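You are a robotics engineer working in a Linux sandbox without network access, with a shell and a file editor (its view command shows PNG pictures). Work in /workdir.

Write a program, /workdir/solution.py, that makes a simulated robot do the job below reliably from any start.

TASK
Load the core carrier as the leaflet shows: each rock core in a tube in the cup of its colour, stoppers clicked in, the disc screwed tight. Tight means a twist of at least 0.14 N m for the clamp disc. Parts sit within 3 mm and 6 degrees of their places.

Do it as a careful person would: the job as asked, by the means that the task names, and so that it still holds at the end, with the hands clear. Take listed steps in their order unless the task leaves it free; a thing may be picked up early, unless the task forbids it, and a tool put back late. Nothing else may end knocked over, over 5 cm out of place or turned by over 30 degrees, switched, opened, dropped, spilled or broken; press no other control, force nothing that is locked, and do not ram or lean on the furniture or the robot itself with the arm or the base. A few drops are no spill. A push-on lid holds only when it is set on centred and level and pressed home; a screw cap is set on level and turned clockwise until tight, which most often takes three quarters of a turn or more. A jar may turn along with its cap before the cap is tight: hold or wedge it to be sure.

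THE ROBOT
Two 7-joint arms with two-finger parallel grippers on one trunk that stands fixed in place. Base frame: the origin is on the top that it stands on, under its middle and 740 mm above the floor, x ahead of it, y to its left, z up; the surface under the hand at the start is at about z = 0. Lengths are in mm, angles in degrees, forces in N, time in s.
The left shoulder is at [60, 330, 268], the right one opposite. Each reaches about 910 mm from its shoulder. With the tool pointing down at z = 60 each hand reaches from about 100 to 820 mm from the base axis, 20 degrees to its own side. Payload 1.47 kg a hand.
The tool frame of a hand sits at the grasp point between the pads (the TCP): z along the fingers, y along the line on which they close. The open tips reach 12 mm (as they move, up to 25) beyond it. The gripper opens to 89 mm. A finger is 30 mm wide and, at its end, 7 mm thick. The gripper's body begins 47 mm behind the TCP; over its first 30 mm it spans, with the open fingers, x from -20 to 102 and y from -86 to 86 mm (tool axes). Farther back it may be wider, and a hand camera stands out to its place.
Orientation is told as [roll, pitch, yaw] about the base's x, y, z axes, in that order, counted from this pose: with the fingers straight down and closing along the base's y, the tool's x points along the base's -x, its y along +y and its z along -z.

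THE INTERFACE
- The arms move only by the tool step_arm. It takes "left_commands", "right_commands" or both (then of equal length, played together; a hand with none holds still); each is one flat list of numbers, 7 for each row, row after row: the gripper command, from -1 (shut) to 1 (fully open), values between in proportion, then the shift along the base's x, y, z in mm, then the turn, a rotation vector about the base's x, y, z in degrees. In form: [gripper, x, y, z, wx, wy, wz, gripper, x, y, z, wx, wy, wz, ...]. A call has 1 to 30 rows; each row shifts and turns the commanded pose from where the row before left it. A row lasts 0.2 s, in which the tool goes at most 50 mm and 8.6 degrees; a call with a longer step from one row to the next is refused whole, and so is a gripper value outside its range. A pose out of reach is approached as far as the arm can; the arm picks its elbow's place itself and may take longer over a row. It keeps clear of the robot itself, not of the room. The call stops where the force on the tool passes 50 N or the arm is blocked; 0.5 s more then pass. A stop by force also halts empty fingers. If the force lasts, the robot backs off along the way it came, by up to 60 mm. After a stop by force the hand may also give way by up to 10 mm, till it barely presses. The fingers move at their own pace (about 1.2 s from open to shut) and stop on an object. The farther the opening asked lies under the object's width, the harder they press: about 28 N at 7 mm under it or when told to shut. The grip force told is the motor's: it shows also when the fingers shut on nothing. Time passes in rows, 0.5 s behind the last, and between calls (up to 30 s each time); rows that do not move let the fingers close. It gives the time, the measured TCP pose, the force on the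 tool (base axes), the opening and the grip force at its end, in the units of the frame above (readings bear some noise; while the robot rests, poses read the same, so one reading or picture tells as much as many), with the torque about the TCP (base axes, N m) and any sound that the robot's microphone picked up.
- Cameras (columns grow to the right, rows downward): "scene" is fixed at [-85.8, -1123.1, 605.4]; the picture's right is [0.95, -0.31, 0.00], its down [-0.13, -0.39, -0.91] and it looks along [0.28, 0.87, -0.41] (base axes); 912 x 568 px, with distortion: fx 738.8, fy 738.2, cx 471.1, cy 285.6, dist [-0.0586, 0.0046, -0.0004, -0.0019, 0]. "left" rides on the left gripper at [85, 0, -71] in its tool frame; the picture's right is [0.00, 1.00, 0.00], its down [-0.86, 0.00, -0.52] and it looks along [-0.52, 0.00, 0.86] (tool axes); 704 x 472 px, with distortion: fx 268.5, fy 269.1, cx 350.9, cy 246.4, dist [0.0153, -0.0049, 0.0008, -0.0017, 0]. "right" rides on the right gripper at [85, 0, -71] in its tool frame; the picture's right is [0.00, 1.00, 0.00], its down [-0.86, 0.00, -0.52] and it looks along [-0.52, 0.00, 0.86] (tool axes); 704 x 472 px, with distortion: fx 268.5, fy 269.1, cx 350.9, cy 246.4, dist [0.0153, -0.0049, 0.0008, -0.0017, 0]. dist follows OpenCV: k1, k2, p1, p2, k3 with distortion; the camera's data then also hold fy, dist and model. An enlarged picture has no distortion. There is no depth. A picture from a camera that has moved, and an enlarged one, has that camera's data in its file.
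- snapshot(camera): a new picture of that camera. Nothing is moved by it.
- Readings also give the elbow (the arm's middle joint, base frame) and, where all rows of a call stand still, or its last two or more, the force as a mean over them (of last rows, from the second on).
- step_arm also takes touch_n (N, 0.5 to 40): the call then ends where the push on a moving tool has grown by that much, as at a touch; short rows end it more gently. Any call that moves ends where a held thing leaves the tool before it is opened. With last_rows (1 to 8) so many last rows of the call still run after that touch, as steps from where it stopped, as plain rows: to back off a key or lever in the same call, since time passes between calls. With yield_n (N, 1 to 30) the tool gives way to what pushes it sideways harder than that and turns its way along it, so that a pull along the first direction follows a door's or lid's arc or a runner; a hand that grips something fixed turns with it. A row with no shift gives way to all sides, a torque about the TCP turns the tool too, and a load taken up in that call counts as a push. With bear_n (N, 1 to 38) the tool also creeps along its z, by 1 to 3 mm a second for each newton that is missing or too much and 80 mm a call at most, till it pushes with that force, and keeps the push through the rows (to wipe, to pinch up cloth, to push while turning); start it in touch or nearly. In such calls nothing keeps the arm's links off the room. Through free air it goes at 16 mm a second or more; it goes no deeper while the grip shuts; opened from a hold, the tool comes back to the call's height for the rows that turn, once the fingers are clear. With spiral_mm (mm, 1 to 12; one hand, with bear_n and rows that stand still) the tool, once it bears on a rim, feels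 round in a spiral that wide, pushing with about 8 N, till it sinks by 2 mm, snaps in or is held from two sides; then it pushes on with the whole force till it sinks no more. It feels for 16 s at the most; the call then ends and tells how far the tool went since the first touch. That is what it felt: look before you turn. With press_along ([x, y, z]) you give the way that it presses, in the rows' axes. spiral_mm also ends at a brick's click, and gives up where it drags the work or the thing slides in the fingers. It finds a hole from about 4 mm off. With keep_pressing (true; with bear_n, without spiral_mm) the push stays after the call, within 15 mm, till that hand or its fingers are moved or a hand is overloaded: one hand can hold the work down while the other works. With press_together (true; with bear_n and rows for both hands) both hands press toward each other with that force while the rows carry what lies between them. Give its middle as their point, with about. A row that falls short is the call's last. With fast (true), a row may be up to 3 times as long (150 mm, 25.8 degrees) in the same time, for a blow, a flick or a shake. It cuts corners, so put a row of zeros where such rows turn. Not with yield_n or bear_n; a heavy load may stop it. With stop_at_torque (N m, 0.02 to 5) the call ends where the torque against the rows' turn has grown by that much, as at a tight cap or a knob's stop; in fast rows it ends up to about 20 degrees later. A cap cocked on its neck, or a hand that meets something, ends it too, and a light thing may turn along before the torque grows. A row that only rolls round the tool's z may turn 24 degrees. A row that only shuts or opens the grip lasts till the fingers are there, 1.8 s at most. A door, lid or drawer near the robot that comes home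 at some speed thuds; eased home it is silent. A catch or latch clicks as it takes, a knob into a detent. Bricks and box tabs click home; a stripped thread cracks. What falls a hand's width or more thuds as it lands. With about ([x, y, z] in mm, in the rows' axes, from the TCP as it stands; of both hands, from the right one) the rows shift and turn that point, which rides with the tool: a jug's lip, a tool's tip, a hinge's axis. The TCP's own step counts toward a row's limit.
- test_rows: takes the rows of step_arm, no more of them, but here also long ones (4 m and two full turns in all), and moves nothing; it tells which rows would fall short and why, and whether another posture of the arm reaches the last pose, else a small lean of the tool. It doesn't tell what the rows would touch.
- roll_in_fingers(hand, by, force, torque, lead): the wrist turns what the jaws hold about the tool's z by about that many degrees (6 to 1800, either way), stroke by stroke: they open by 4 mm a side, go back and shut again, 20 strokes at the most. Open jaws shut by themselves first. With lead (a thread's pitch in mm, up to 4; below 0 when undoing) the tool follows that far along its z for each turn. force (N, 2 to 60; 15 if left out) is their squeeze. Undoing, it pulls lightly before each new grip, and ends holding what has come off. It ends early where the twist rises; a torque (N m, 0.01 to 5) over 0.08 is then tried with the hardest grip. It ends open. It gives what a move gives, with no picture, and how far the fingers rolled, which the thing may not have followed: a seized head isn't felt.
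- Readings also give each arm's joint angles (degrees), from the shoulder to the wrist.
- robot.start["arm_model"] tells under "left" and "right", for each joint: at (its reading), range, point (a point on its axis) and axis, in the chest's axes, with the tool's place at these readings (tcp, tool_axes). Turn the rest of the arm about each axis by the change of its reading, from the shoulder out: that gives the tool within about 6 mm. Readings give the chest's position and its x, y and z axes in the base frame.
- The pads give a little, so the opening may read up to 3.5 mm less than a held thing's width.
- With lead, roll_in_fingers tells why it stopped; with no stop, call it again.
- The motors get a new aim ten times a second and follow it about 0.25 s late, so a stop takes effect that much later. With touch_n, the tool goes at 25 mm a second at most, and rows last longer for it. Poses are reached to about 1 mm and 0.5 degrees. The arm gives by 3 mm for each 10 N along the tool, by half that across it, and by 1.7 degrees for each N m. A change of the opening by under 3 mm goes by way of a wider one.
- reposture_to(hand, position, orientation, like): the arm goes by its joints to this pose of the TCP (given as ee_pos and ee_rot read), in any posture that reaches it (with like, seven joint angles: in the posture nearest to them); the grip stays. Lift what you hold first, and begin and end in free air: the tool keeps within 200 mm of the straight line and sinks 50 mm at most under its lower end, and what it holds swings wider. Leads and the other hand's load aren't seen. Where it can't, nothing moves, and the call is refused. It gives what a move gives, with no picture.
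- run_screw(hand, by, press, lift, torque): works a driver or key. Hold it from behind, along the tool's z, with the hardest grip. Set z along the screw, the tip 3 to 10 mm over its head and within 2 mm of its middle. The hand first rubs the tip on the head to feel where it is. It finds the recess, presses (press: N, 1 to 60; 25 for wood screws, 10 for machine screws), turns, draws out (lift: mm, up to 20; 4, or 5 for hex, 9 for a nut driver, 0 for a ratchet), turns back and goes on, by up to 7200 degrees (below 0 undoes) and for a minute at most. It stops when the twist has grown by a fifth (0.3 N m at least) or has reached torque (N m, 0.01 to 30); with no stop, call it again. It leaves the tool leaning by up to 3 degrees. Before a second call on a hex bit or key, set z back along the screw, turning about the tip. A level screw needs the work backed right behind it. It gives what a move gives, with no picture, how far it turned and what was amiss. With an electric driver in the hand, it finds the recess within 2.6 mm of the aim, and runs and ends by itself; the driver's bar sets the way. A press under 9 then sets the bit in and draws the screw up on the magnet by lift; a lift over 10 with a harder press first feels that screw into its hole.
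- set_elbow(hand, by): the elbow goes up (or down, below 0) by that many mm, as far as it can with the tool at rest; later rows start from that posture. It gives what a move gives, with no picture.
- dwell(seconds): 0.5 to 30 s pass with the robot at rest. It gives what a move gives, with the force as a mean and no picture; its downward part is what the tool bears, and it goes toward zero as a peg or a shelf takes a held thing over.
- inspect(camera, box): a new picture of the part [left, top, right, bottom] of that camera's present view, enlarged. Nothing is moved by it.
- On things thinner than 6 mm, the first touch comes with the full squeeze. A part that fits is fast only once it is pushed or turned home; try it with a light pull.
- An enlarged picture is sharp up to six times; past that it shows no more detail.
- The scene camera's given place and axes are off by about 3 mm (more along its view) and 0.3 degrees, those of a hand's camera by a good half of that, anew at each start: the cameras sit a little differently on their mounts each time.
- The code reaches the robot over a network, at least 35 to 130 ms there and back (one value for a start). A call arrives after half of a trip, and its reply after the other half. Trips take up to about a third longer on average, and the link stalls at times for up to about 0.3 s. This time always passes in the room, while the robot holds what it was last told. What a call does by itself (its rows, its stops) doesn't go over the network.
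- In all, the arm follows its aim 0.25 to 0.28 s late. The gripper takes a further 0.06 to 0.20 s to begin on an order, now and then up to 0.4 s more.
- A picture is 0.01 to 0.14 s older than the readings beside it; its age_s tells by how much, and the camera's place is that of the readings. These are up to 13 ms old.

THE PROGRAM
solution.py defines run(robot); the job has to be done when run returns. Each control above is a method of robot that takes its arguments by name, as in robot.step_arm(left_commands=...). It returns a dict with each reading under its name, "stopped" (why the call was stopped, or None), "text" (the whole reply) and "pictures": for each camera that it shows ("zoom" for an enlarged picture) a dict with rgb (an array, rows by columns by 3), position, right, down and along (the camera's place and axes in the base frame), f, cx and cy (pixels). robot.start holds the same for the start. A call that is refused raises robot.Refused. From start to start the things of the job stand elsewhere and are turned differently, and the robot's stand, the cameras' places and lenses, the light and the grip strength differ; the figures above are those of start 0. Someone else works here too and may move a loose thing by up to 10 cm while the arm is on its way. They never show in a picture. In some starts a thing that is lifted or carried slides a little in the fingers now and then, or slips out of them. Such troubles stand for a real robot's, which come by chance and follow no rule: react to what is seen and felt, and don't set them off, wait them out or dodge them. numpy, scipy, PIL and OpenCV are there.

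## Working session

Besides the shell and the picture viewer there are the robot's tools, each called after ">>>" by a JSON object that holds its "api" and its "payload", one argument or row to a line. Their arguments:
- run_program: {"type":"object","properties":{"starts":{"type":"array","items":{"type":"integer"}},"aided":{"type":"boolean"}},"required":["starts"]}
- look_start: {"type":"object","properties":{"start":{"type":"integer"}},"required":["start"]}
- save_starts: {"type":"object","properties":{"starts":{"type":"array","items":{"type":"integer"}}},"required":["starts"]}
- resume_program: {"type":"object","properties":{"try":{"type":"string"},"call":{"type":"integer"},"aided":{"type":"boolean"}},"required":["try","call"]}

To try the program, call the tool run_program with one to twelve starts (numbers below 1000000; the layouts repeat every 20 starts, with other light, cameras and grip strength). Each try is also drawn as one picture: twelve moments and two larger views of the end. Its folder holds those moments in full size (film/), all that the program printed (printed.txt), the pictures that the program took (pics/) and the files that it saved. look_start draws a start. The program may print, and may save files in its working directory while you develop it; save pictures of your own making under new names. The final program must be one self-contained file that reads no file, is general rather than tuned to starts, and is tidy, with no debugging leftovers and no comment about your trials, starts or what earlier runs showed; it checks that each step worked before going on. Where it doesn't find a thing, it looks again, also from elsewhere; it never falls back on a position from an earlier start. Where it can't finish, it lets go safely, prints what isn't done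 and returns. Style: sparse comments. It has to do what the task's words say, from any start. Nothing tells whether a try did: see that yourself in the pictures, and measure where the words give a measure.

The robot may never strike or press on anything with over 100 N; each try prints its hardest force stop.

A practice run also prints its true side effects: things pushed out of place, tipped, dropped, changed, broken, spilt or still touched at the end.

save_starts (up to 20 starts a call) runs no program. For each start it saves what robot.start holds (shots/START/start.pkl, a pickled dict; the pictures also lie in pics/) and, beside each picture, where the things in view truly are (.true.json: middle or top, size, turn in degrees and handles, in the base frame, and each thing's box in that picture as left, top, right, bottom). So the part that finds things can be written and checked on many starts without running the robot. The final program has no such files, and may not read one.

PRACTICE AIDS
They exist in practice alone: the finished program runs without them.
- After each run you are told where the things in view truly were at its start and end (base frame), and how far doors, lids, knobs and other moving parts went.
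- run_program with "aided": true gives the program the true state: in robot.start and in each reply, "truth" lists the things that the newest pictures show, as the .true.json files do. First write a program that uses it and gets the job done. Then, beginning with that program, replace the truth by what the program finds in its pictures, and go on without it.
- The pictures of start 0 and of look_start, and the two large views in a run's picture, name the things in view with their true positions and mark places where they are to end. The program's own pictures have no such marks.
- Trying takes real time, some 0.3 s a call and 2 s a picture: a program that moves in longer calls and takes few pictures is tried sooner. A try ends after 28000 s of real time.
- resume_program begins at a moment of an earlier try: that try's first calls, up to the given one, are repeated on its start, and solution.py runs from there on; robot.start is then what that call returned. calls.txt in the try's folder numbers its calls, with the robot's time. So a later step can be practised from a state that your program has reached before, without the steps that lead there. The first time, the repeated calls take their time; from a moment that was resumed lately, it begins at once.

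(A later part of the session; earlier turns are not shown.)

View /workdir/pics/leaf.png

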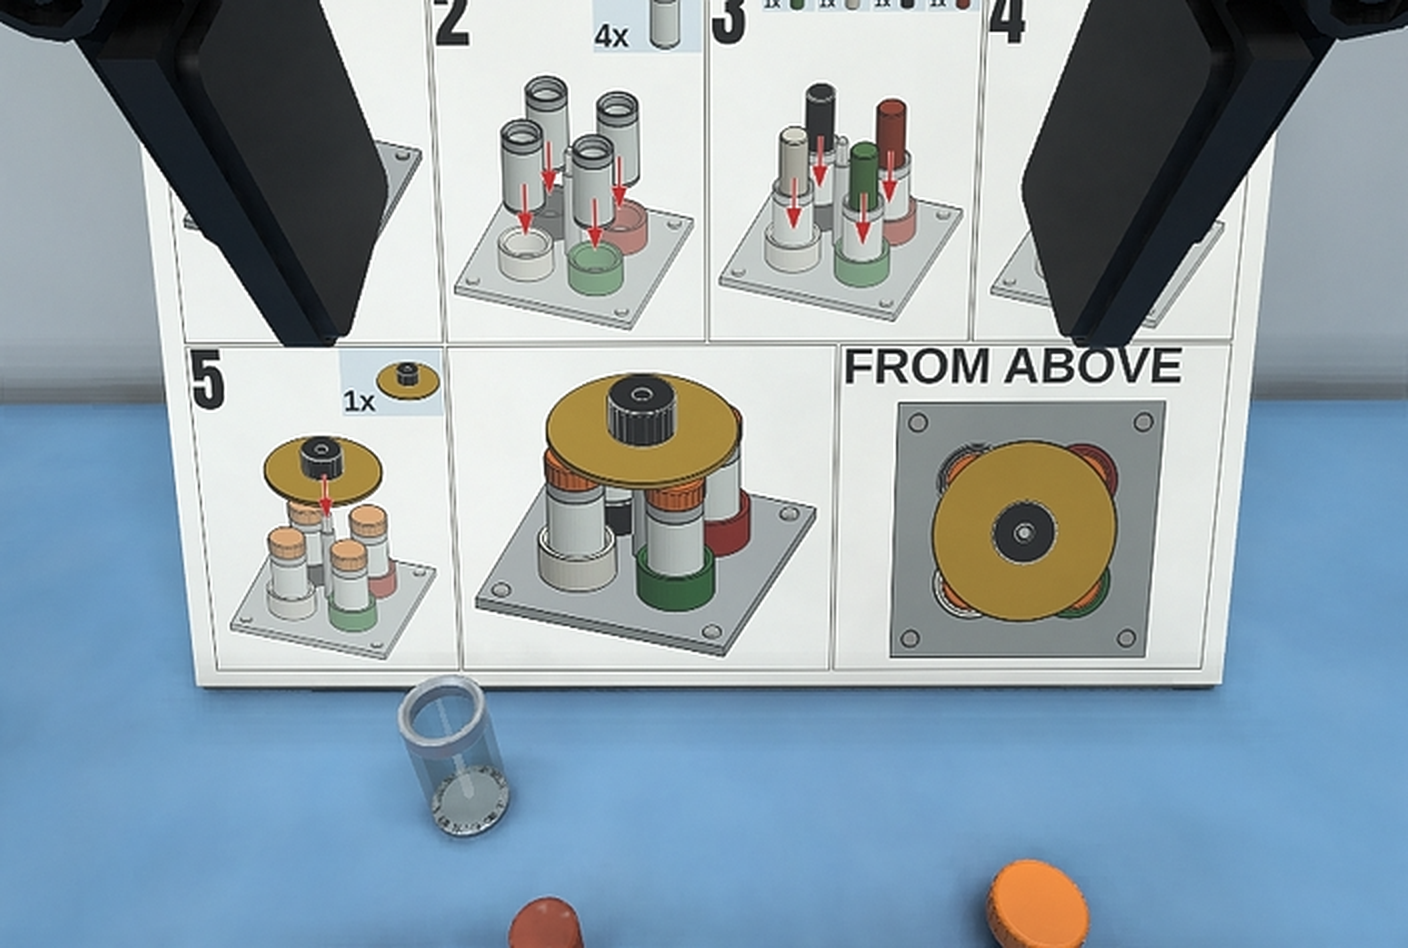

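View /workdir/pics/z.png

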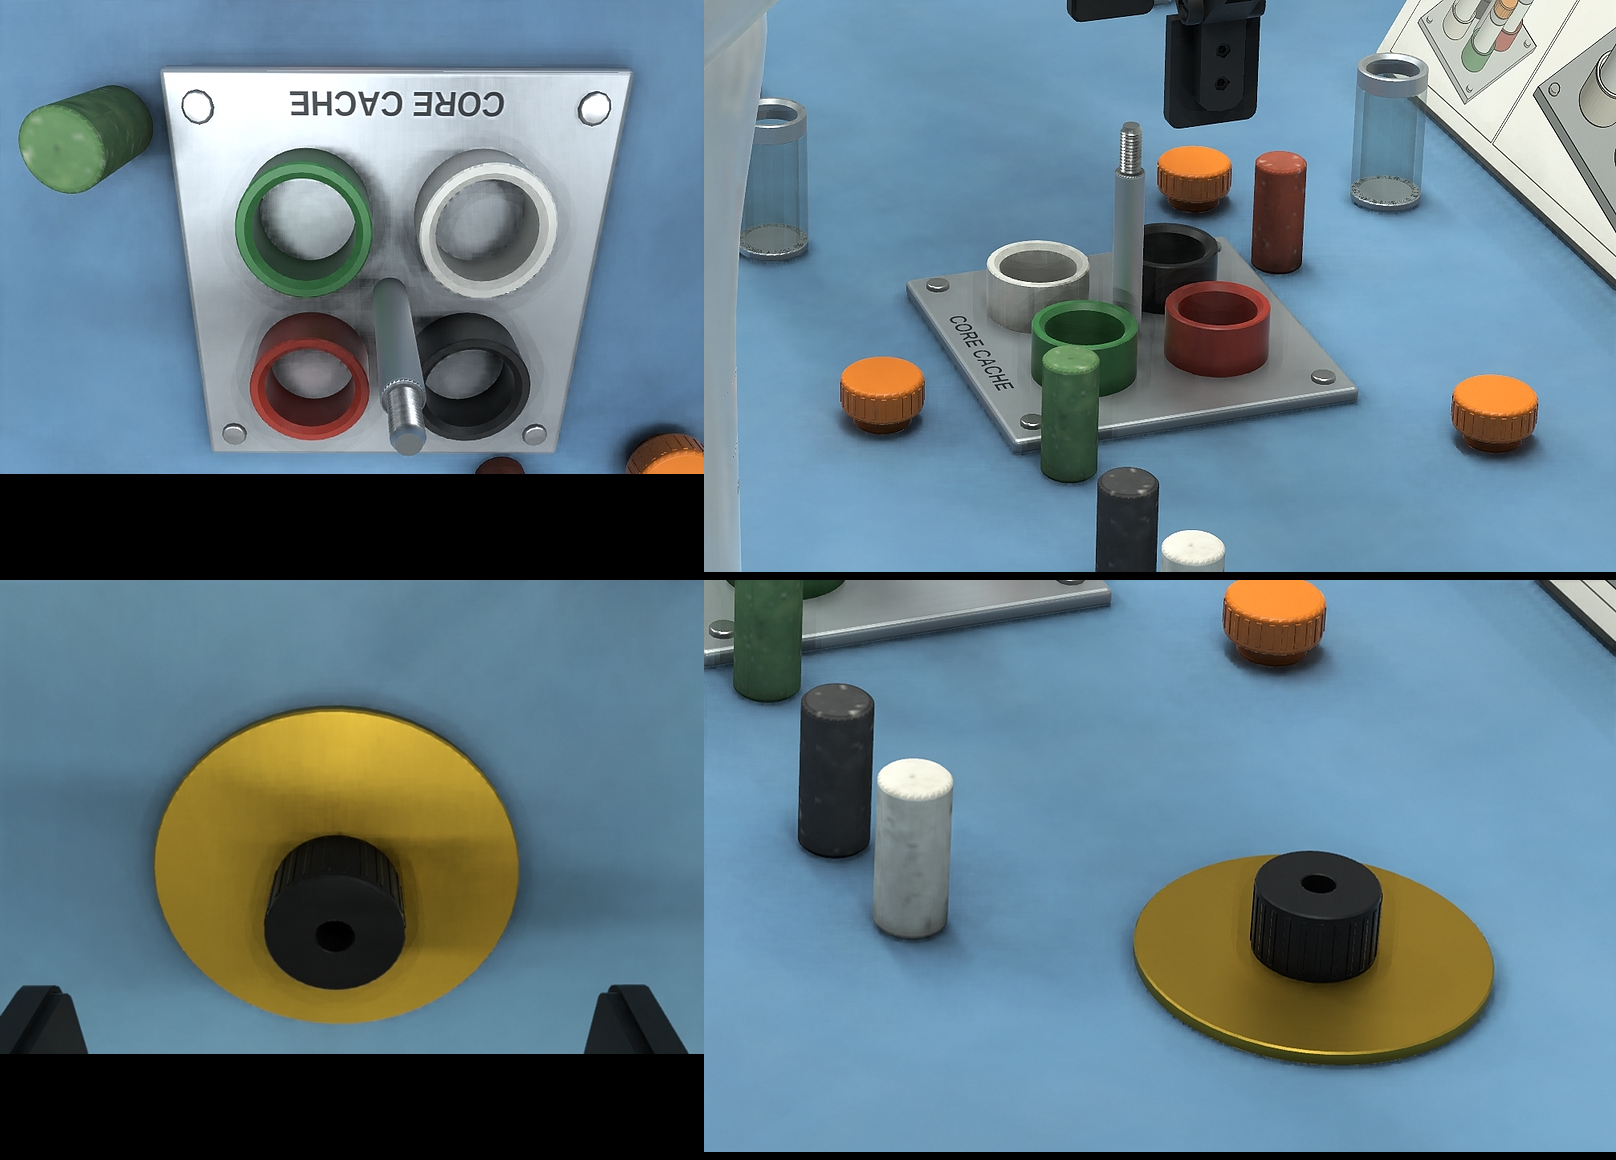

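View /workdir/runs/002_start0/pics/007_zoom.png

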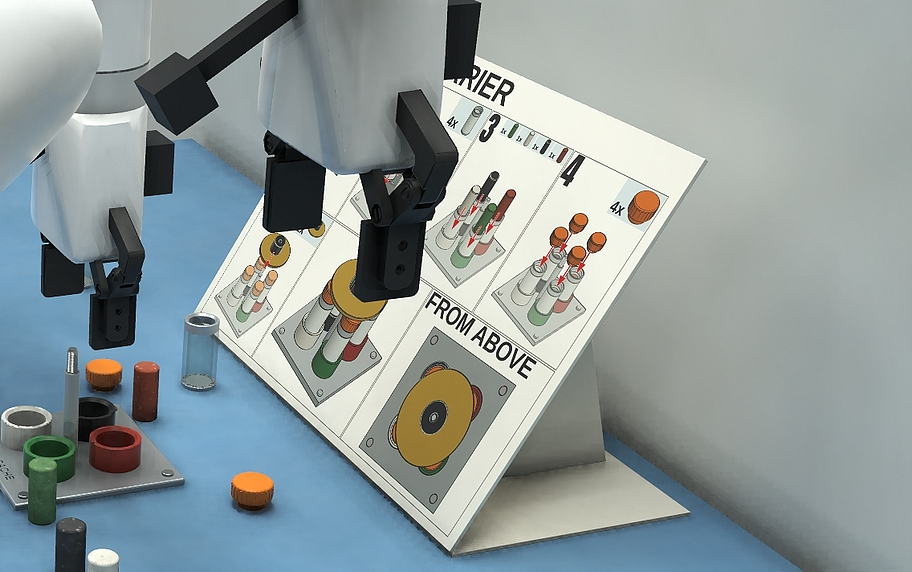

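```bash
cd /workdir
cat > solution.py <<'E'
import numpy as np, pickle
from scipy.spatial.transform import Rotation as Rot
class H:
    def __init__(s,robot,hand):
        s.r=robot;s.h=hand;s.cur=robot.start;s.p=np.array(s.cur[hand+'_ee_pos']);s.R=Rot.from_euler('xyz',s.cur[hand+'_ee_rot'],degrees=True);s.g=1
    def rows(s,pos,rpy,n=None):
        p=np.array(s.cur[s.h+'_ee_pos']); R=Rot.from_euler('xyz',s.cur[s.h+'_ee_rot'],degrees=True)
        w=(Rot.from_euler('xyz',rpy,degrees=True)*R.inv()).as_rotvec(degrees=True); d=np.array(pos)-p
        n=n or int(max(np.linalg.norm(d)/45,np.linalg.norm(w)/8))+1
        return ([s.g]+list(d/n)+list(w/n))*n
    def go(s,pos,rpy=(0,0,0),n=None,**k):
        s.cur=r=s.r.step_arm(**{s.h+'_commands':s.rows(pos,rpy,n)},**k)
        print(s.h,pos,rpy,'->',r[s.h+'_ee_pos'],r[s.h+'_ee_rot'],r[s.h+'_ft_force'],r[s.h+'_opening'],r['stopped'],r['time_s'])
        return r
    def grip(s,w):
        s.g=w/44.5-1
        s.cur=r=s.r.step_arm(**{s.h+'_commands':[s.g,0,0,0,0,0,0]})
        print('grip',w,r[s.h+'_opening'],r['time_s'])
    def test(s,pos,rpy=(0,0,0)):
        r=s.r.test_rows(**{s.h+'_commands':s.rows(pos,rpy)})
        print('TEST',s.h,pos,rpy,{k:v for k,v in r.items() if k not in('pictures','truth')})
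def run(robot):
    L=H(robot,'left');R=H(robot,'right')
    print(robot.start['truth'])
    R.go([330,-450,300])
    for p,y in [([-23,-122,120],0),([-23,-122,120],-90),([28,-90,120],-120),([175,330,60],0),([72,-222,60],0),([72,-222,60],-90),([320,232,60],0),([320,232,60],45),([320,232,60],-135)]:
        R.test(p,(0,0,y))
    for p,y in [([175,330,60],0),([175,330,60],150),([72,-222,60],90),([240,554,60],0)]:
        L.test(p,(0,0,y))
    for yaw in (-45,0,45,90,135,180):
        L.go([320,-50,150],(0,0,yaw))
        robot.inspect(camera='left',box=[241,90,461,250])
    L.go([320,-50,200],(0,0,90))
    L.go([300,-30,150],(0,31,0))
    robot.inspect(camera='left',box=[241,166,461,326])
    L.go([320,150,200],(0,0,0))
    L.go([320,150,50],(0,0,0))
    for w in (89,60,45,35,28,20,0):
        L.grip(w)
        r=L.go([320,150,5],n=15,touch_n=3)
        if w==89: print(r['text'])
        L.go([320,150,40])
        robot.snapshot(camera='left')
    L.grip(89)
    L.go([320,150,120])
    for (x,y) in [(222,67),(211,161),(242,213)]:
        L.go([x,y,100]); robot.inspect(camera='left',box=[291,130,411,250])
    L.go([320,250,300])
    robot.inspect(camera='scene',box=[420,270,520,350])
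    robot.inspect(camera='scene',box=[490,260,590,340])
E
```

```text
(no output)
```

>>> {"api": "run_program", "payload": {
  "starts": [0],
  "aided": true
}}

```text
start 0: the program ran to its end; ended at 61 s after 70 calls; force stops 0; side effects: none; picture: runs/003_start0/film.png
truly, at the start (base frame, mm): core tube middle [242.0, 213.0, 29.0], turned 106.0 degrees; red rock core middle [404.0, -4.0, 22.0], turned 14.0 degrees; core tube middle [468.0, 37.0, 29.0], turned 140.0 degrees; black rock core middle [265.0, -213.0, 22.0], turned 125.0 degrees; core tube middle [452.0, 267.0, 29.0], turned -48.0 degrees; white rock core middle [270.0, -256.0, 22.0], turned 45.0 degrees; core tube middle [222.0, 67.0, 29.0], turned -47.0 degrees; green rock core middle [275.0, -129.0, 22.0], turned 121.0 degrees; tube stopper middle [211.0, 161.0, 10.0], turned 31.0 degrees; tube stopper middle [393.0, 56.0, 10.0], turned -133.0 degrees; tube stopper middle [223.0, -78.0, 10.0], turned -105.0 degrees; tube stopper middle [423.0, -154.0, 10.0], turned -44.0 degrees; clamp disc middle [362.0, -305.0, 12.0], turned 81.0 degrees; core carrier leaflet middle [614.0, -50.0, 133.0], turned -90.0 degrees
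truly, at the end (base frame, mm): core tube middle [242.0, 213.0, 29.0], turned 106.0 degrees; red rock core middle [404.0, -4.0, 22.0], turned 14.0 degrees; core tube middle [468.0, 37.0, 29.0], turned 140.0 degrees; black rock core middle [265.0, -213.0, 22.0], turned 125.0 degrees; core tube middle [452.0, 267.0, 29.0], turned -48.0 degrees; white rock core middle [270.0, -256.0, 22.0], turned 45.0 degrees; core tube middle [222.0, 67.0, 29.0], turned -47.0 degrees; green rock core middle [275.0, -129.0, 22.0], turned 121.0 degrees; tube stopper middle [211.0, 161.0, 10.0], turned 31.0 degrees; tube stopper middle [393.0, 56.0, 10.0], turned -133.0 degrees; tube stopper middle [223.0, -78.0, 10.0], turned -105.0 degrees; tube stopper middle [423.0, -154.0, 10.0], turned -44.0 degrees; clamp disc middle [362.0, -305.0, 12.0], turned 81.0 degrees
 151.5, 40.4] [0.0, -0.1, 0.0] [0.8, -0.7, -0.2] 59.8 None 32.0
grip 45 44.6 33.2
left [320, 150, 5] (0, 0, 0) -> [320.4, 149.8, 23.7] [0.0, 0.0, 0.0] [-0.3, -0.2, 0.2] 44.6 stopped in row 8 (left hand): the force on the tool changed by as much as was asked; the commanded pose now lies on the row's line, as far along as the tool got 35.5
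left [320, 150, 40] (0, 0, 0) -> [319.9, 150.1, 40.1] [0.0, -0.1, 0.0] [-0.6, -1.5, 0.5] 44.6 None 36.2
grip 35 34.7 37.5
left [320, 150, 5] (0, 0, 0) -> [319.7, 150.3, 24.5] [0.0, 0.0, 0.0] [-1.1, 0.4, 1.1] 34.7 stopped in row 8 (left hand): the force on the tool changed by as much as was asked; the commanded pose now lies on the row's line, as far along as the tool got 39.7
left [320, 150, 40] (0, 0, 0) -> [320.2, 149.4, 40.3] [0.0, -0.1, -0.1] [0.0, 0.1, 0.2] 34.7 None 40.5
grip 28 28.1 41.5
left [320, 150, 5] (0, 0, 0) -> [320.2, 149.7, 25.1] [0.0, 0.0, 0.0] [0.3, 0.6, 0.9] 28.1 stopped in row 9 (left hand): the force on the tool changed by as much as was asked; the commanded pose now lies on the row's line, as far along as the tool got 43.8
left [320, 150, 40] (0, 0, 0) -> [319.2, 150.1, 39.7] [0.0, -0.1, 0.0] [0.8, -0.1, 0.4] 28.1 None 44.7
grip 20 19.8 45.8
left [320, 150, 5] (0, 0, 0) -> [319.7, 150.0, 25.3] [0.0, -0.1, 0.0] [0.3, 0.2, -0.1] 19.8 stopped in row 8 (left hand): the force on the tool changed by as much as was asked; the commanded pose now lies on the row's line, as far along as the tool got 47.9
left [320, 150, 40] (0, 0, 0) -> [320.2, 149.0, 40.2] [0.1, 0.3, -0.1] [-0.1, 0.4, -0.9] 19.8 None 48.7
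grip 0 0.1 49.9
left [320, 150, 5] (0, 0, 0) -> [320.1, 150.4, 24.6] [0.1, 0.3, -0.1] [0.1, 0.3, 1.0] 0.1 stopped in row 8 (left hand): the force on the tool changed by as much as was asked; the commanded pose now lies on the row's line, as far along as the tool got 52.1
left [320, 150, 40] (0, 0, 0) -> [320.3, 149.4, 40.0] [0.0, -0.2, -0.1] [0.2, -0.6, -0.2] 0.1 None 52.9
grip 89 88.8 54.9
left [320, 150, 120] (0, 0, 0) -> [320.3, 149.8, 119.0] [-0.2, -0.1, 0.4] [-0.7, 0.3, -0.6] 88.8 None 55.9
left [222, 67, 100] (0, 0, 0) -> [224.3, 67.4, 103.0] [0.3, 0.0, -0.2] [-0.2, -0.3, -0.1] 88.8 None 57.0
left [211, 161, 100] (0, 0, 0) -> [209.6, 162.2, 97.7] [-0.5, 0.0, 0.2] [0.5, 0.3, -0.3] 88.8 None 58.2
left [242, 213, 100] (0, 0, 0) -> [240.8, 212.8, 100.6] [0.1, 0.5, -0.3] [-0.6, -0.6, 0.1] 88.8 None 59.2
left [320, 250, 300] (0, 0, 0) -> [319.9, 248.4, 300.5] [0.2, -0.1, 0.1] [0.2, -0.5, 0.0] 88.8 None 61.0
```

```bash
cd /workdir; cut -c1-520 runs/003_start0/printed.txt | sed -n 2,62p | grep -v '^right_\|^chest'; ls runs/003_start0/pics/*.png; cd runs/003_start0/pics; python3 -c "
from PIL import Image
import glob
fs=sorted(glob.glob('*zoom.png'))
o=Image.new('RGB',(704*3,474*2))
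for i,f in enumerate(fs[6:]): o.paste(Image.open(f).resize((704,474)),((i%3)*704,(i//3)*474))
o.save('/workdir/pics/z.png')"
```

```text
right [330, -450, 300] (0, 0, 0) -> [328.4, -452.4, 299.7] [0.1, -0.1, 0.0] [0.1, 0.5, 0.2] 88.7 None 1.7
TEST right [-23, -122, 120] (0, 0, 0) {'stopped': None, 'text': "right hand would fall short: row 4, 5, 6, 7, 8, 9, 10, 11, 12 (row 4: the arm would meet the robot's body; short by 8.0 mm and 0.0 degrees; another posture of the arm reaches the last pose)", 'right hand would fall short': "row 4, 5, 6, 7, 8, 9, 10, 11, 12 (row 4: the arm would meet the robot's body; short by 8.0 mm and 0.0 degrees; another posture of the arm reaches the last pose)"}
TEST right [-23, -122, 120] (0, 0, -90) {'stopped': None, 'text': "right hand would fall short: row 6, 7, 8, 9, 10, 11, 12 (row 6: the arm would meet the robot's body; short by 43.0 mm and 7.0 degrees; no clear posture reaches the last pose from here; it does with the tool turned by [0.0, 15.0, 0.0] degrees about the base axes)", 'right hand would fall short': "row 6, 7, 8, 9, 10, 11, 12 (row 6: the arm would meet the robot's body; short by 43.0 mm and 7.0 degrees; no clear posture reaches the last pose from here; 
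TEST right [28, -90, 120] (0, 0, -120) {'stopped': None, 'text': "right hand would fall short: row 7, 8, 9, 10, 11, 12, 13, 14, 15, 16 (row 7: the arm would meet the robot's body; short by 8.0 mm and 2.0 degrees; another posture of the arm reaches the last pose)", 'right hand would fall short': "row 7, 8, 9, 10, 11, 12, 13, 14, 15, 16 (row 7: the arm would meet the robot's body; short by 8.0 mm and 2.0 degrees; another posture of the arm reaches the last pose)"}
TEST right [175, 330, 60] (0, 0, 0) {'stopped': None, 'text': "right hand would fall short: row 18, 19 (row 18: the arm would meet the robot's body; short by 38.0 mm and 0.0 degrees; no clear posture reaches the last pose from here)", 'right hand would fall short': "row 18, 19 (row 18: the arm would meet the robot's body; short by 38.0 mm and 0.0 degrees; no clear posture reaches the last pose from here)"}
TEST right [72, -222, 60] (0, 0, 0) {'stopped': None, 'text': "right hand would fall short: row 4, 5, 6, 7, 8, 9, 10 (row 4: the arm would meet the robot's body; short by 12.0 mm and 0.0 degrees; no clear posture reaches the last pose from here)", 'right hand would fall short': "row 4, 5, 6, 7, 8, 9, 10 (row 4: the arm would meet the robot's body; short by 12.0 mm and 0.0 degrees; no clear posture reaches the last pose from here)"}
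TEST right [72, -222, 60] (0, 0, -90) {'stopped': None, 'text': "right hand would fall short: row 7, 8, 9, 10, 11, 12 (row 7: the arm would meet the robot's body; short by 14.0 mm and 3.0 degrees; no clear posture reaches the last pose from here; it does with the tool turned by [-11.0, -11.0, 0.0] degrees about the base axes)", 'right hand would fall short': "row 7, 8, 9, 10, 11, 12 (row 7: the arm would meet the robot's body; short by 14.0 mm and 3.0 degrees; no clear posture reaches the last pose from here; it do
TEST right [320, 232, 60] (0, 0, 0) {'stopped': None, 'text': 'right hand would fall short: row 13, 14, 15, 16, 17 (row 13: the arm would meet the other arm; short by 13.0 mm and 0.0 degrees; another posture of the arm reaches the last pose)', 'right hand would fall short': 'row 13, 14, 15, 16, 17 (row 13: the arm would meet the other arm; short by 13.0 mm and 0.0 degrees; another posture of the arm reaches the last pose)'}
TEST right [320, 232, 60] (0, 0, 45) {'stopped': None, 'text': 'right hand would fall short: row 13, 14, 15, 16, 17 (row 13: the arm would meet the other arm; short by 8.0 mm and 0.0 degrees; another posture of the arm reaches the last pose)', 'right hand would fall short': 'row 13, 14, 15, 16, 17 (row 13: the arm would meet the other arm; short by 8.0 mm and 0.0 degrees; another posture of the arm reaches the last pose)'}
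TEST right [320, 232, 60] (0, 0, -135) {'stopped': None, 'text': 'right hand would fall short: row 13, 14, 15, 16, 17 (row 13: the arm would meet the other arm; short by 9.0 mm and 2.0 degrees; another posture of the arm reaches the last pose)', 'right hand would fall short': 'row 13, 14, 15, 16, 17 (row 13: the arm would meet the other arm; short by 9.0 mm and 2.0 degrees; another posture of the arm reaches the last pose)'}
TEST left [175, 330, 60] (0, 0, 0) {'stopped': None, 'text': "left hand would fall short: row 8, 9, 10 (row 8: the arm would meet the robot's body; short by 11.0 mm and 0.0 degrees; no clear posture reaches the last pose from here)", 'left hand would fall short': "row 8, 9, 10 (row 8: the arm would meet the robot's body; short by 11.0 mm and 0.0 degrees; no clear posture reaches the last pose from here)"}
TEST left [175, 330, 60] (0, 0, 150) {'stopped': None, 'text': 'left hand would fall short: row 17, 18, 19 (row 17: joint 2, 4 at its end (1 is at the shoulder); short by 7.0 mm and 2.0 degrees; no clear posture reaches the last pose from here; it does with the tool turned by [-13.0, 8.0, 0.0] degrees about the base axes)', 'left hand would fall short': 'row 17, 18, 19 (row 17: joint 2, 4 at its end (1 is at the shoulder); short by 7.0 mm and 2.0 degrees; no clear posture reaches the last pose from here; it does wi
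TEST left [72, -222, 60] (0, 0, 90) {'stopped': None, 'text': 'left hand would fall short: row 10, 11, 12 (row 10: the arm would meet the other arm; short by 6.0 mm and 1.0 degrees; no clear posture reaches the last pose from here)', 'left hand would fall short': 'row 10, 11, 12 (row 10: the arm would meet the other arm; short by 6.0 mm and 1.0 degrees; no clear posture reaches the last pose from here)'}
TEST left [240, 554, 60] (0, 0, 0) {'stopped': None, 'text': 'every row is in reach', 'every row is in reach': ''}
left [320, -50, 150] (0, 0, -45) -> [322.1, -48.9, 148.8] [0.2, 0.1, -45.0] [-0.5, -0.7, 0.4] 89.0 None 4.1
left [320, -50, 150] (0, 0, 0) -> [317.5, -50.8, 149.9] [-0.3, 0.1, -0.1] [0.2, 1.2, 0.4] 89.0 None 6.0
left [320, -50, 150] (0, 0, 45) -> [320.0, -50.4, 150.8] [0.0, -0.2, 45.0] [0.5, -0.3, -0.8] 89.0 None 7.8
left [320, -50, 150] (0, 0, 90) -> [320.3, -49.7, 149.5] [0.1, -0.2, 90.3] [-0.6, -0.2, 0.4] 89.0 None 9.6
left [320, -50, 150] (0, 0, 135) -> [319.2, -50.4, 151.1] [-0.2, 0.0, 135.0] [-0.1, -0.1, -0.6] 89.0 None 11.4
left [320, -50, 150] (0, 0, 180) -> [320.2, -49.4, 148.9] [0.2, 0.1, 179.9] [0.8, -0.6, 0.6] 89.0 None 13.2
left [320, -50, 200] (0, 0, 90) -> [319.7, -50.1, 202.1] [-0.2, 0.2, 89.9] [-0.1, -0.7, 0.0] 89.0 None 16.2
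left [300, -30, 150] (0, 31, 0) -> [300.0, -30.2, 149.8] [0.1, 31.0, 0.1] [-0.2, 0.4, 0.2] 89.0 None 19.2
left [320, 150, 200] (0, 0, 0) -> [319.9, 151.0, 199.7] [0.0, 0.0, 0.0] [0.3, 0.5, 1.0] 89.0 None 21.1
left [320, 150, 50] (0, 0, 0) -> [319.2, 149.3, 50.7] [0.1, 0.2, 0.0] [-0.1, -1.2, 0.2] 89.0 None 22.4
grip 89 89.0 23.2
left [320, 150, 5] (0, 0, 0) -> [320.9, 148.6, 12.2] [0.0, 0.0, -0.1] [-0.8, -0.4, -0.5] 89.0 stopped in row 14 (left hand): the force on the tool changed by as much as was asked; the commanded pose now lies on the row's line, as far along as the tool got 26.6
time_s: 26.6
left_ee_pos: [320.9, 148.6, 12.2]
left_ee_rot: [0.0, 0.0, -0.1]
left_ft_force: [-0.8, -0.4, -0.5]
left_torque: [-0.01, -0.01, 0.03]
left_opening: 89.0
left_gripper_force: 0.2
left_joint angles: [43.4, 1.5, -8.5, 160.1, 0.7, 18.4, -145.8]
left_elbow: [107.8, 294.8, 561.8]
left joints allow a turn about the tool's z of: [30.0, -320.0]
stopped in row 14 (left hand): the force on the tool changed by as much as was asked; the commanded pose now lies on the row's line, as far along as the tool got
left [320, 150, 40] (0, 0, 0) -> [320.1, 151.5, 40.6] [0.0, -0.1, 0.4] [0.5, 0.4, -0.1] 89.0 None 27.4
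grip 60 59.8 28.8
left [320, 150, 5] (0, 0, 0) -> [319.5, 148.9, 21.4] [0.0, 0.0, 0.0] [-1.2, -0.3, 0.0] 59.8 stopped in row 10 (left hand): the force on the tool changed by as much as was asked; the commanded pose now lies on the row's line, as far along as the tool got 31.2
left [320, 150, 40] (0, 0, 0) -> [319.6, 151.5, 40.4] [0.0, -0.1, 0.0] [0.8, -0.7, -0.2] 59.8 None 32.0
grip 45 44.6 33.2
left [320, 150, 5] (0, 0, 0) -> [320.4, 149.8, 23.7] [0.0, 0.0, 0.0] [-0.3, -0.2, 0.2] 44.6 stopped in row 8 (left hand): the force on the tool changed by as much as was asked; the commanded pose now lies on the row's line, as far along as the tool got 35.5
left [320, 150, 40] (0, 0, 0) -> [319.9, 150.1, 40.1] [0.0, -0.1, 0.0] [-0.6, -1.5, 0.5] 44.6 None 36.2
grip 35 34.7 37.5
left [320, 150, 5] (0, 0, 0) -> [319.7, 150.3, 24.5] [0.0, 0.0, 0.0] [-1.1, 0.4, 1.1] 34.7 stopped in row 8 (left hand): the force on the tool changed by as much as was asked; the commanded pose now lies on the row's line, as far along as the tool got 39.7
left [320, 150, 40] (0, 0, 0) -> [320.2, 149.4, 40.3] [0.0, -0.1, -0.1] [0.0, 0.1, 0.2] 34.7 None 40.5
grip 28 28.1 41.5
left [320, 150, 5] (0, 0, 0) -> [320.2, 149.7, 25.1] [0.0, 0.0, 0.0] [0.3, 0.6, 0.9] 28.1 stopped in row 9 (left hand): the force on the tool changed by as much as was asked; the commanded pose now lies on the row's line, as far along as the tool got 43.8
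left [320, 150, 40] (0, 0, 0) -> [319.2, 150.1, 39.7] [0.0, -0.1, 0.0] [0.8, -0.1, 0.4] 28.1 None 44.7
grip 20 19.8 45.8
runs/003_start0/pics/000_left.png
runs/003_start0/pics/000_right.png
runs/003_start0/pics/000_scene.png
runs/003_start0/pics/016_zoom.png
runs/003_start0/pics/019_zoom.png
runs/003_start0/pics/021_zoom.png
runs/003_start0/pics/023_zoom.png
runs/003_start0/pics/026_zoom.png
runs/003_start0/pics/028_zoom.png
runs/003_start0/pics/032_zoom.png
runs/003_start0/pics/039_left.png
runs/003_start0/pics/044_left.png
runs/003_start0/pics/048_left.png
runs/003_start0/pics/053_left.png
runs/003_start0/pics/058_left.png
runs/003_start0/pics/062_left.png
runs/003_start0/pics/067_left.png
runs/003_start0/pics/072_zoom.png
runs/003_start0/pics/074_zoom.png
runs/003_start0/pics/076_zoom.png
runs/003_start0/pics/079_zoom.png
runs/003_start0/pics/080_zoom.png
```

View /workdir/pics/z.png

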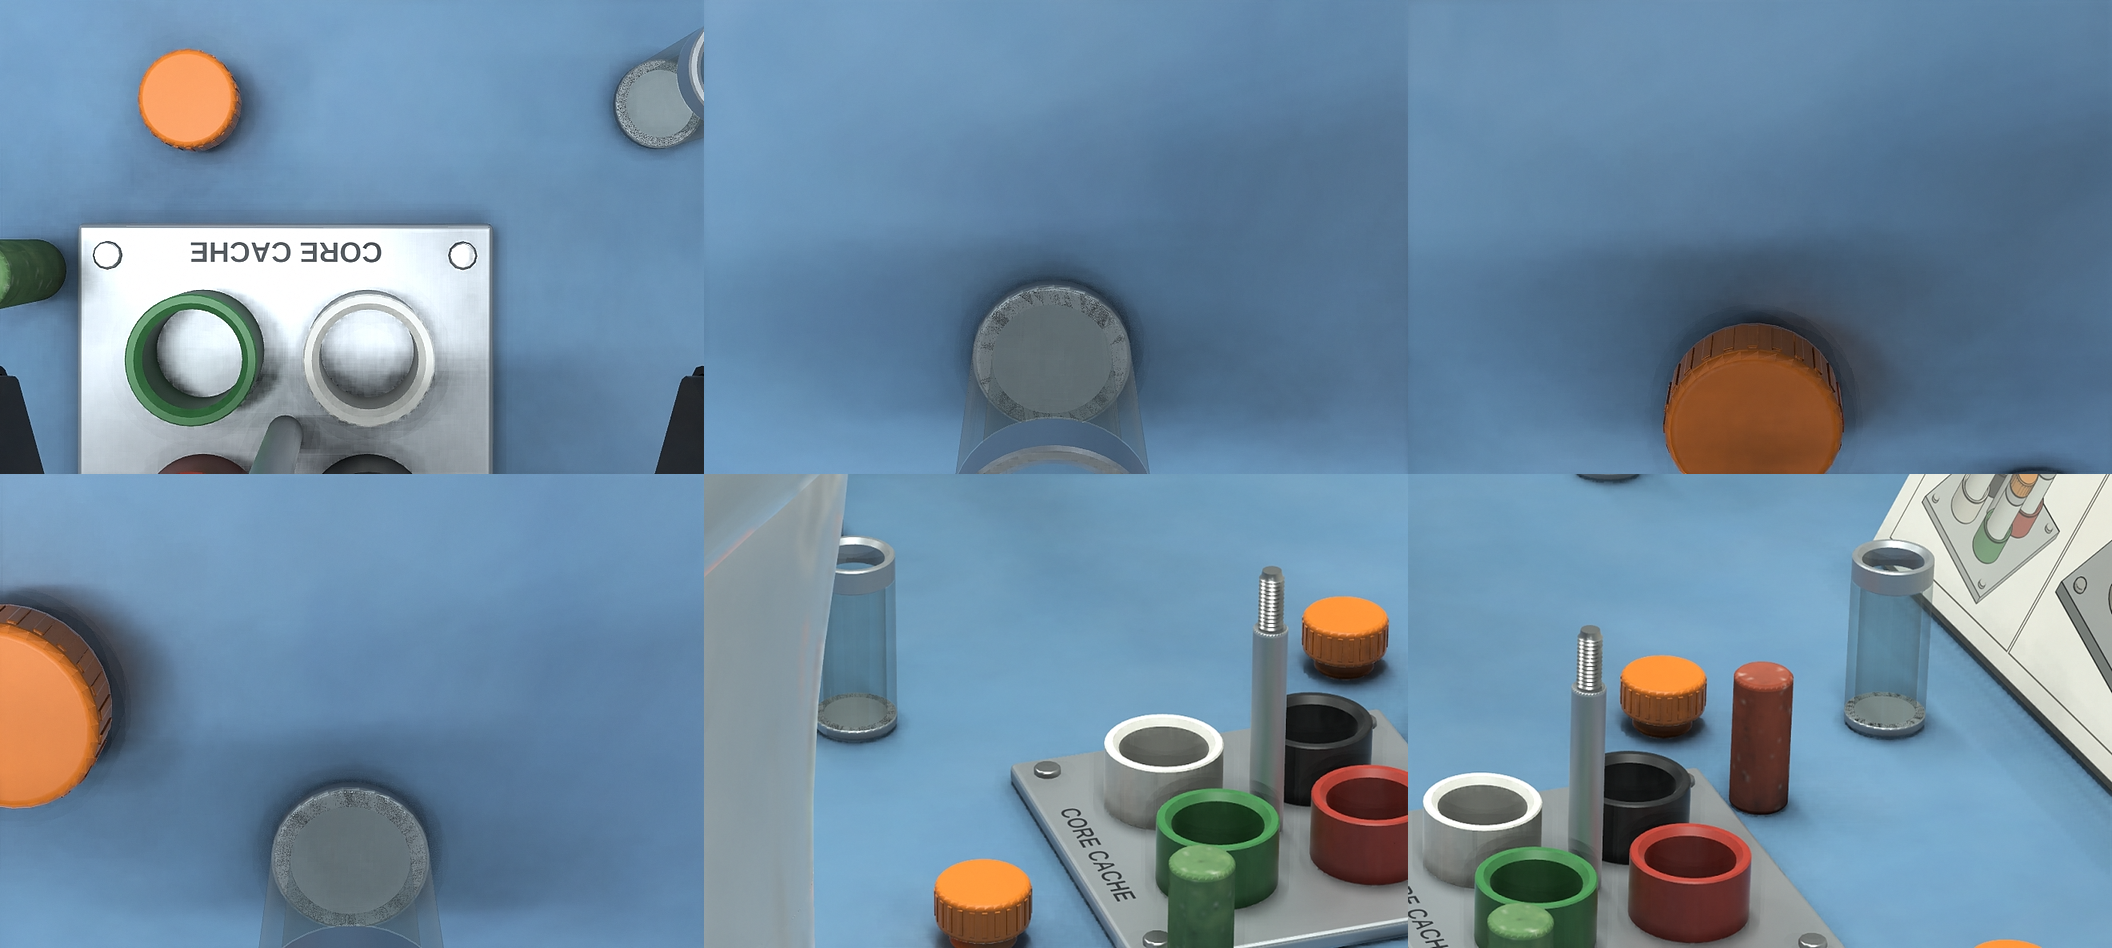

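```bash
cd /workdir; cat > geo1.py <<'E'
import json,glob,numpy as np,cv2
def load(f):
    c=json.load(open(f[:-4]+'.json')); c['rgb']=cv2.imread(f)
    return c
def proj(c,P):
    M=np.array([c['right'],c['down'],c['along']]); q=(P-np.array(c['position']))@M.T
    return np.stack([c['f']*q[...,0]/q[...,2]+c['cx'],c['f']*q[...,1]/q[...,2]+c['cy']],-1)
def ortho(c,x0,y0,z,half,res):
    a=np.arange(-half,half,res); X,Y=np.meshgrid(x0-a,y0-a,indexing='ij')
    uv=proj(c,np.stack([X,Y,np.full_like(X,z)],-1)).astype(np.float32)
    return cv2.remap(c['rgb'],uv[...,0],uv[...,1],cv2.INTER_CUBIC)
if __name__=='__main__':
    fs=sorted(glob.glob('runs/003_start0/pics/*zoom.png'))[:6]
    ims=[ortho(load(f),320,-50,26,60,.2) for f in fs]
    for im in ims:
        for dx in(-25,25):
            for dy in(-25,25):
                cv2.circle(im,(int(300-dy*5),int(300-dx*5)),95,(255,0,255),1)
    cv2.imwrite('pics/z.png',np.vstack([np.hstack(ims[:3]),np.hstack(ims[3:])]))
E
python3 geo1.py
```

```text
(no output)
```

View /workdir/pics/z.png

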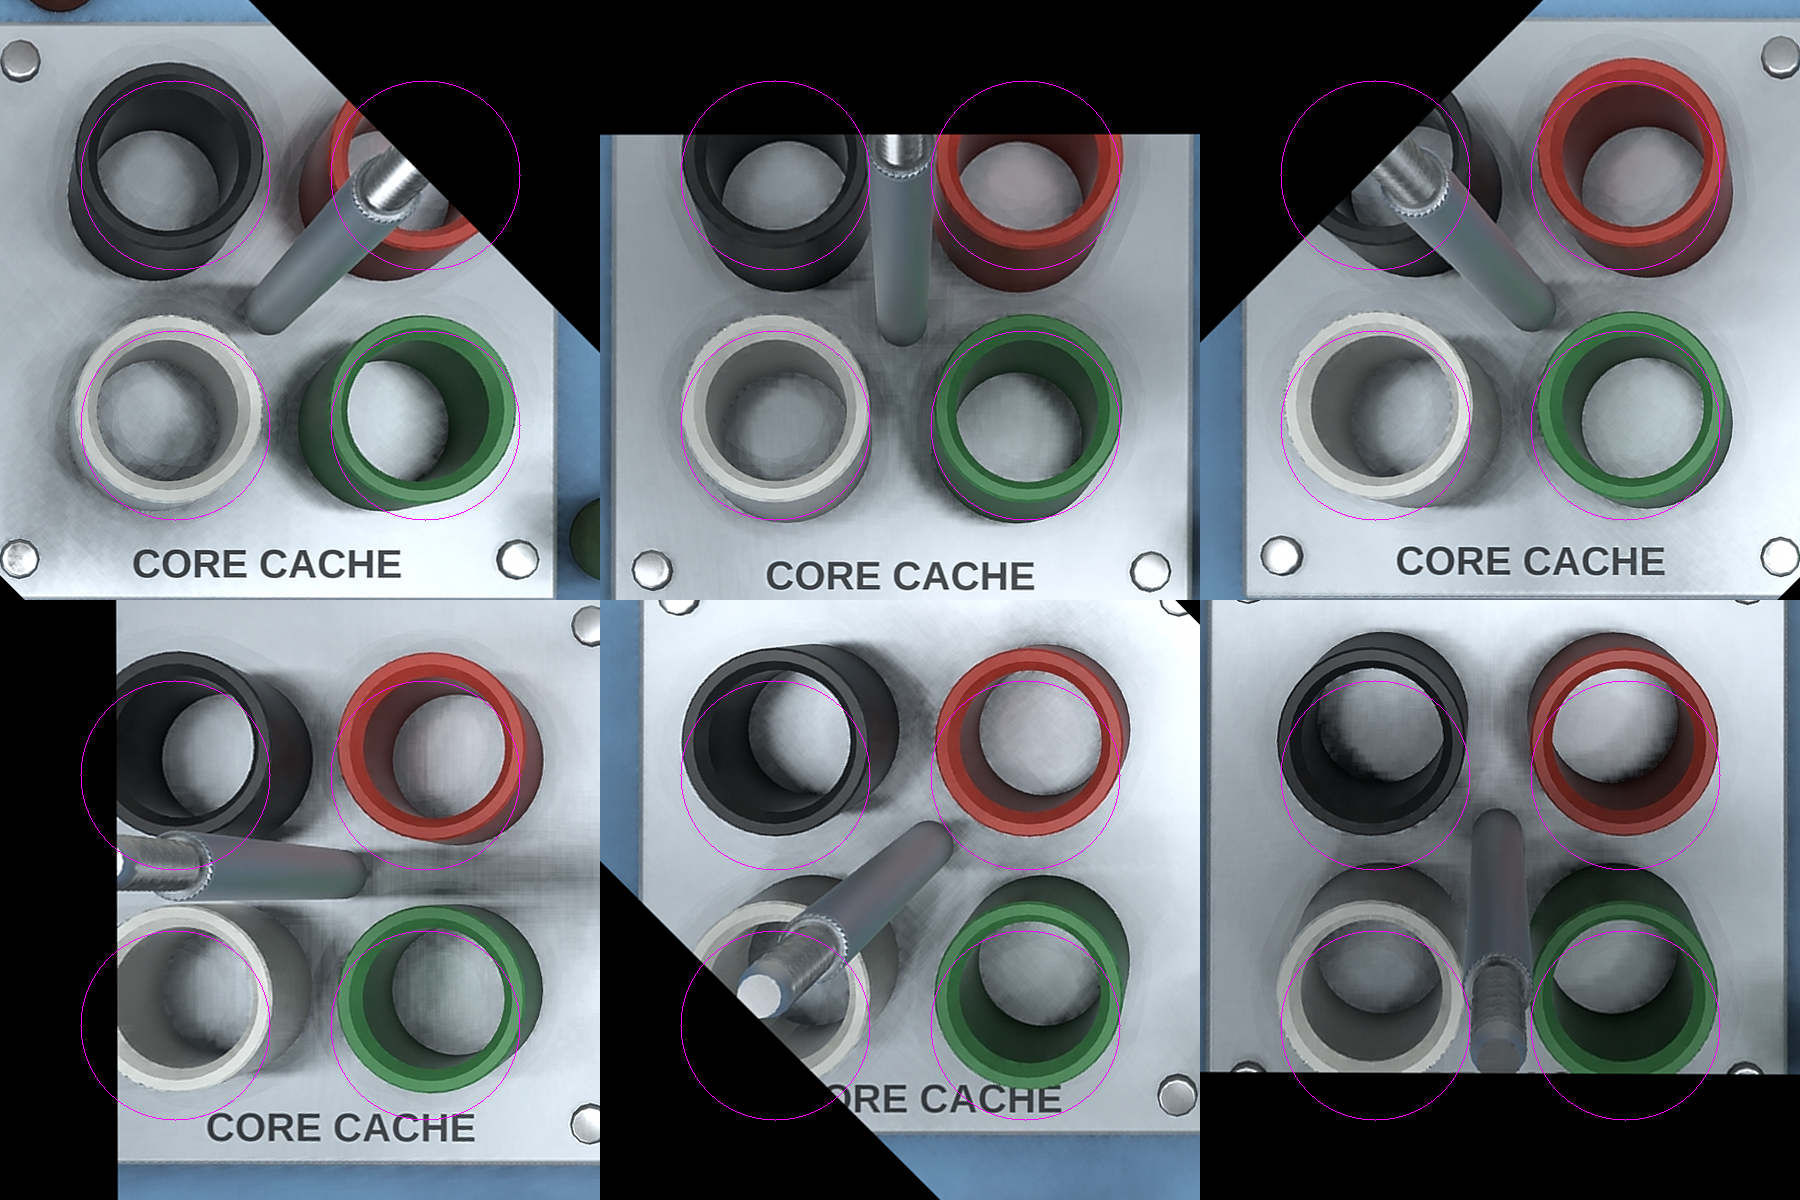

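```bash
cd /workdir; cat > exlib.py <<'E'
import numpy as np, pickle
from scipy.spatial.transform import Rotation as Rot
def E(*a): return Rot.from_euler('xyz',a,degrees=True)
class H:
    def __init__(s,robot,hand):
        s.r=robot;s.h=hand;s.cur=robot.start;s.g=1;s.v=True
    def k(s,n): return s.cur[s.h+'_'+n]
    @property
    def p(s): return np.array(s.k('ee_pos'))
    @property
    def R(s): return E(*s.k('ee_rot'))
    def rows(s,pos,R,n=None,tail=0):
        w=(R*s.R.inv()).as_rotvec(degrees=True); d=np.array(pos)-s.p
        n=n or int(max(np.linalg.norm(d)/40,np.linalg.norm(w)/8))+1
        return ([s.g]+list(d/n)+list(w/n))*n+[s.g,0,0,0,0,0,0]*tail
    def show(s,tag):
        r=s.cur
        if s.v: print(s.h[0],tag,'->',s.k('ee_pos'),s.k('ee_rot'),'F',s.k('ft_force'),'T',s.k('torque'),s.k('opening'),s.k('gripper_force'),(r['stopped'] or '')[:70],r['time_s'],[l for l in r['text'].split('\n') if not l.startswith(('left','right','chest','time_s','stopped'))] or '')
    def raw(s,rows,tag='raw',**k):
        s.cur=s.r.step_arm(**{s.h+'_commands':[float(x) for x in rows]},**k); s.show(tag); return s.cur
    def go(s,pos,R=E(0,0,0),n=None,tail=0,**k):
        return s.raw(s.rows(pos,R,n,tail),str(np.round(pos,1)),**k)
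    def fine(s,pos,R=E(0,0,0)):
        for i in range(4):
            s.go(pos,R)
            if np.linalg.norm(s.p-pos)<.35: break
    def grip(s,w):
        s.g=w/44.5-1
        s.raw([s.g,0,0,0,0,0,0],'grip %s'%w)
    def test(s,pos,R):
        r=s.r.test_rows(**{s.h+'_commands':s.rows(pos,R)})
        print('TEST',s.h,pos,r['text'])
def box_at(pic,P,w):
    M=np.array([pic['right'],pic['down'],pic['along']]); q=M@(np.array(P)-pic['position'])
    u=pic['f']*q[0]/q[2]+pic['cx'];v=pic['f']*q[1]/q[2]+pic['cy']
    return [int(u-w/2),int(v-w/3),int(u+w/2),int(v+w/3)]
E
cat exlib.py > solution.py; cat >> solution.py <<'E'
def run(robot):
    L=H(robot,'left');R=H(robot,'right')
    R.go([330,-250,150]); 
    for d in [0,0,.5,.5,.5,-.5,-.5,-.5,1,-1,2,-2]:
        R.raw([1,d,0,0,0,0,0],'step x %s'%d)
    for d in [0,.5,.5,.5,-.5,-.5,-.5,1,-1,2,-2]:
        R.raw([1,0,d,0,0,0,0],'step y %s'%d)
    L.go([330,75,260],E(0,0,90)*E(0,31,0))
    Y=E(0,0,-90)
    for (x,y,top,w,dep) in [(362,-305,24,32,16),(423,-154,19,29,9),(275,-129,44,20,15),(222,67,58,28,15)]:
        if y>0: L.go([330,250,360],E(0,0,90)*E(0,31,0))
        z=top-dep+25
        R.go([x,y,150],Y); R.grip(w+14); R.fine([x,y,z+30],Y); R.fine([x,y,z],Y); R.grip(0); R.raw([-1,0,0,0,0,0,0]*3)
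        robot.inspect(camera='right',box=[231,200,471,360])
        R.go([x,y,160],Y); R.raw([-1,0,0,0,0,0,0]*3)
        R.go([330,-100,170],Y)
        if y>0: L.go([330,75,260],E(0,0,90)*E(0,31,0))
        for roll in (90,120):
            Q=E(roll,0,0)*Y
            R.go([330,0,160],Q,tail=2)
            pic=robot.snapshot(camera='left')['pictures']['left']
            robot.inspect(camera='left',box=box_at(pic,R.p+Q.apply([0,0,-25-(top-dep)/2]),120 if w<30 else 210))
        R.go([330,-100,170],Y)
        R.go([x,y,160],Y); R.go([x,y,z+10],Y); R.go([x,y,z-3],Y,n=5,touch_n=3); R.grip(w+14); R.go([x,y,160],Y)
E
```

```text
(no output)
```

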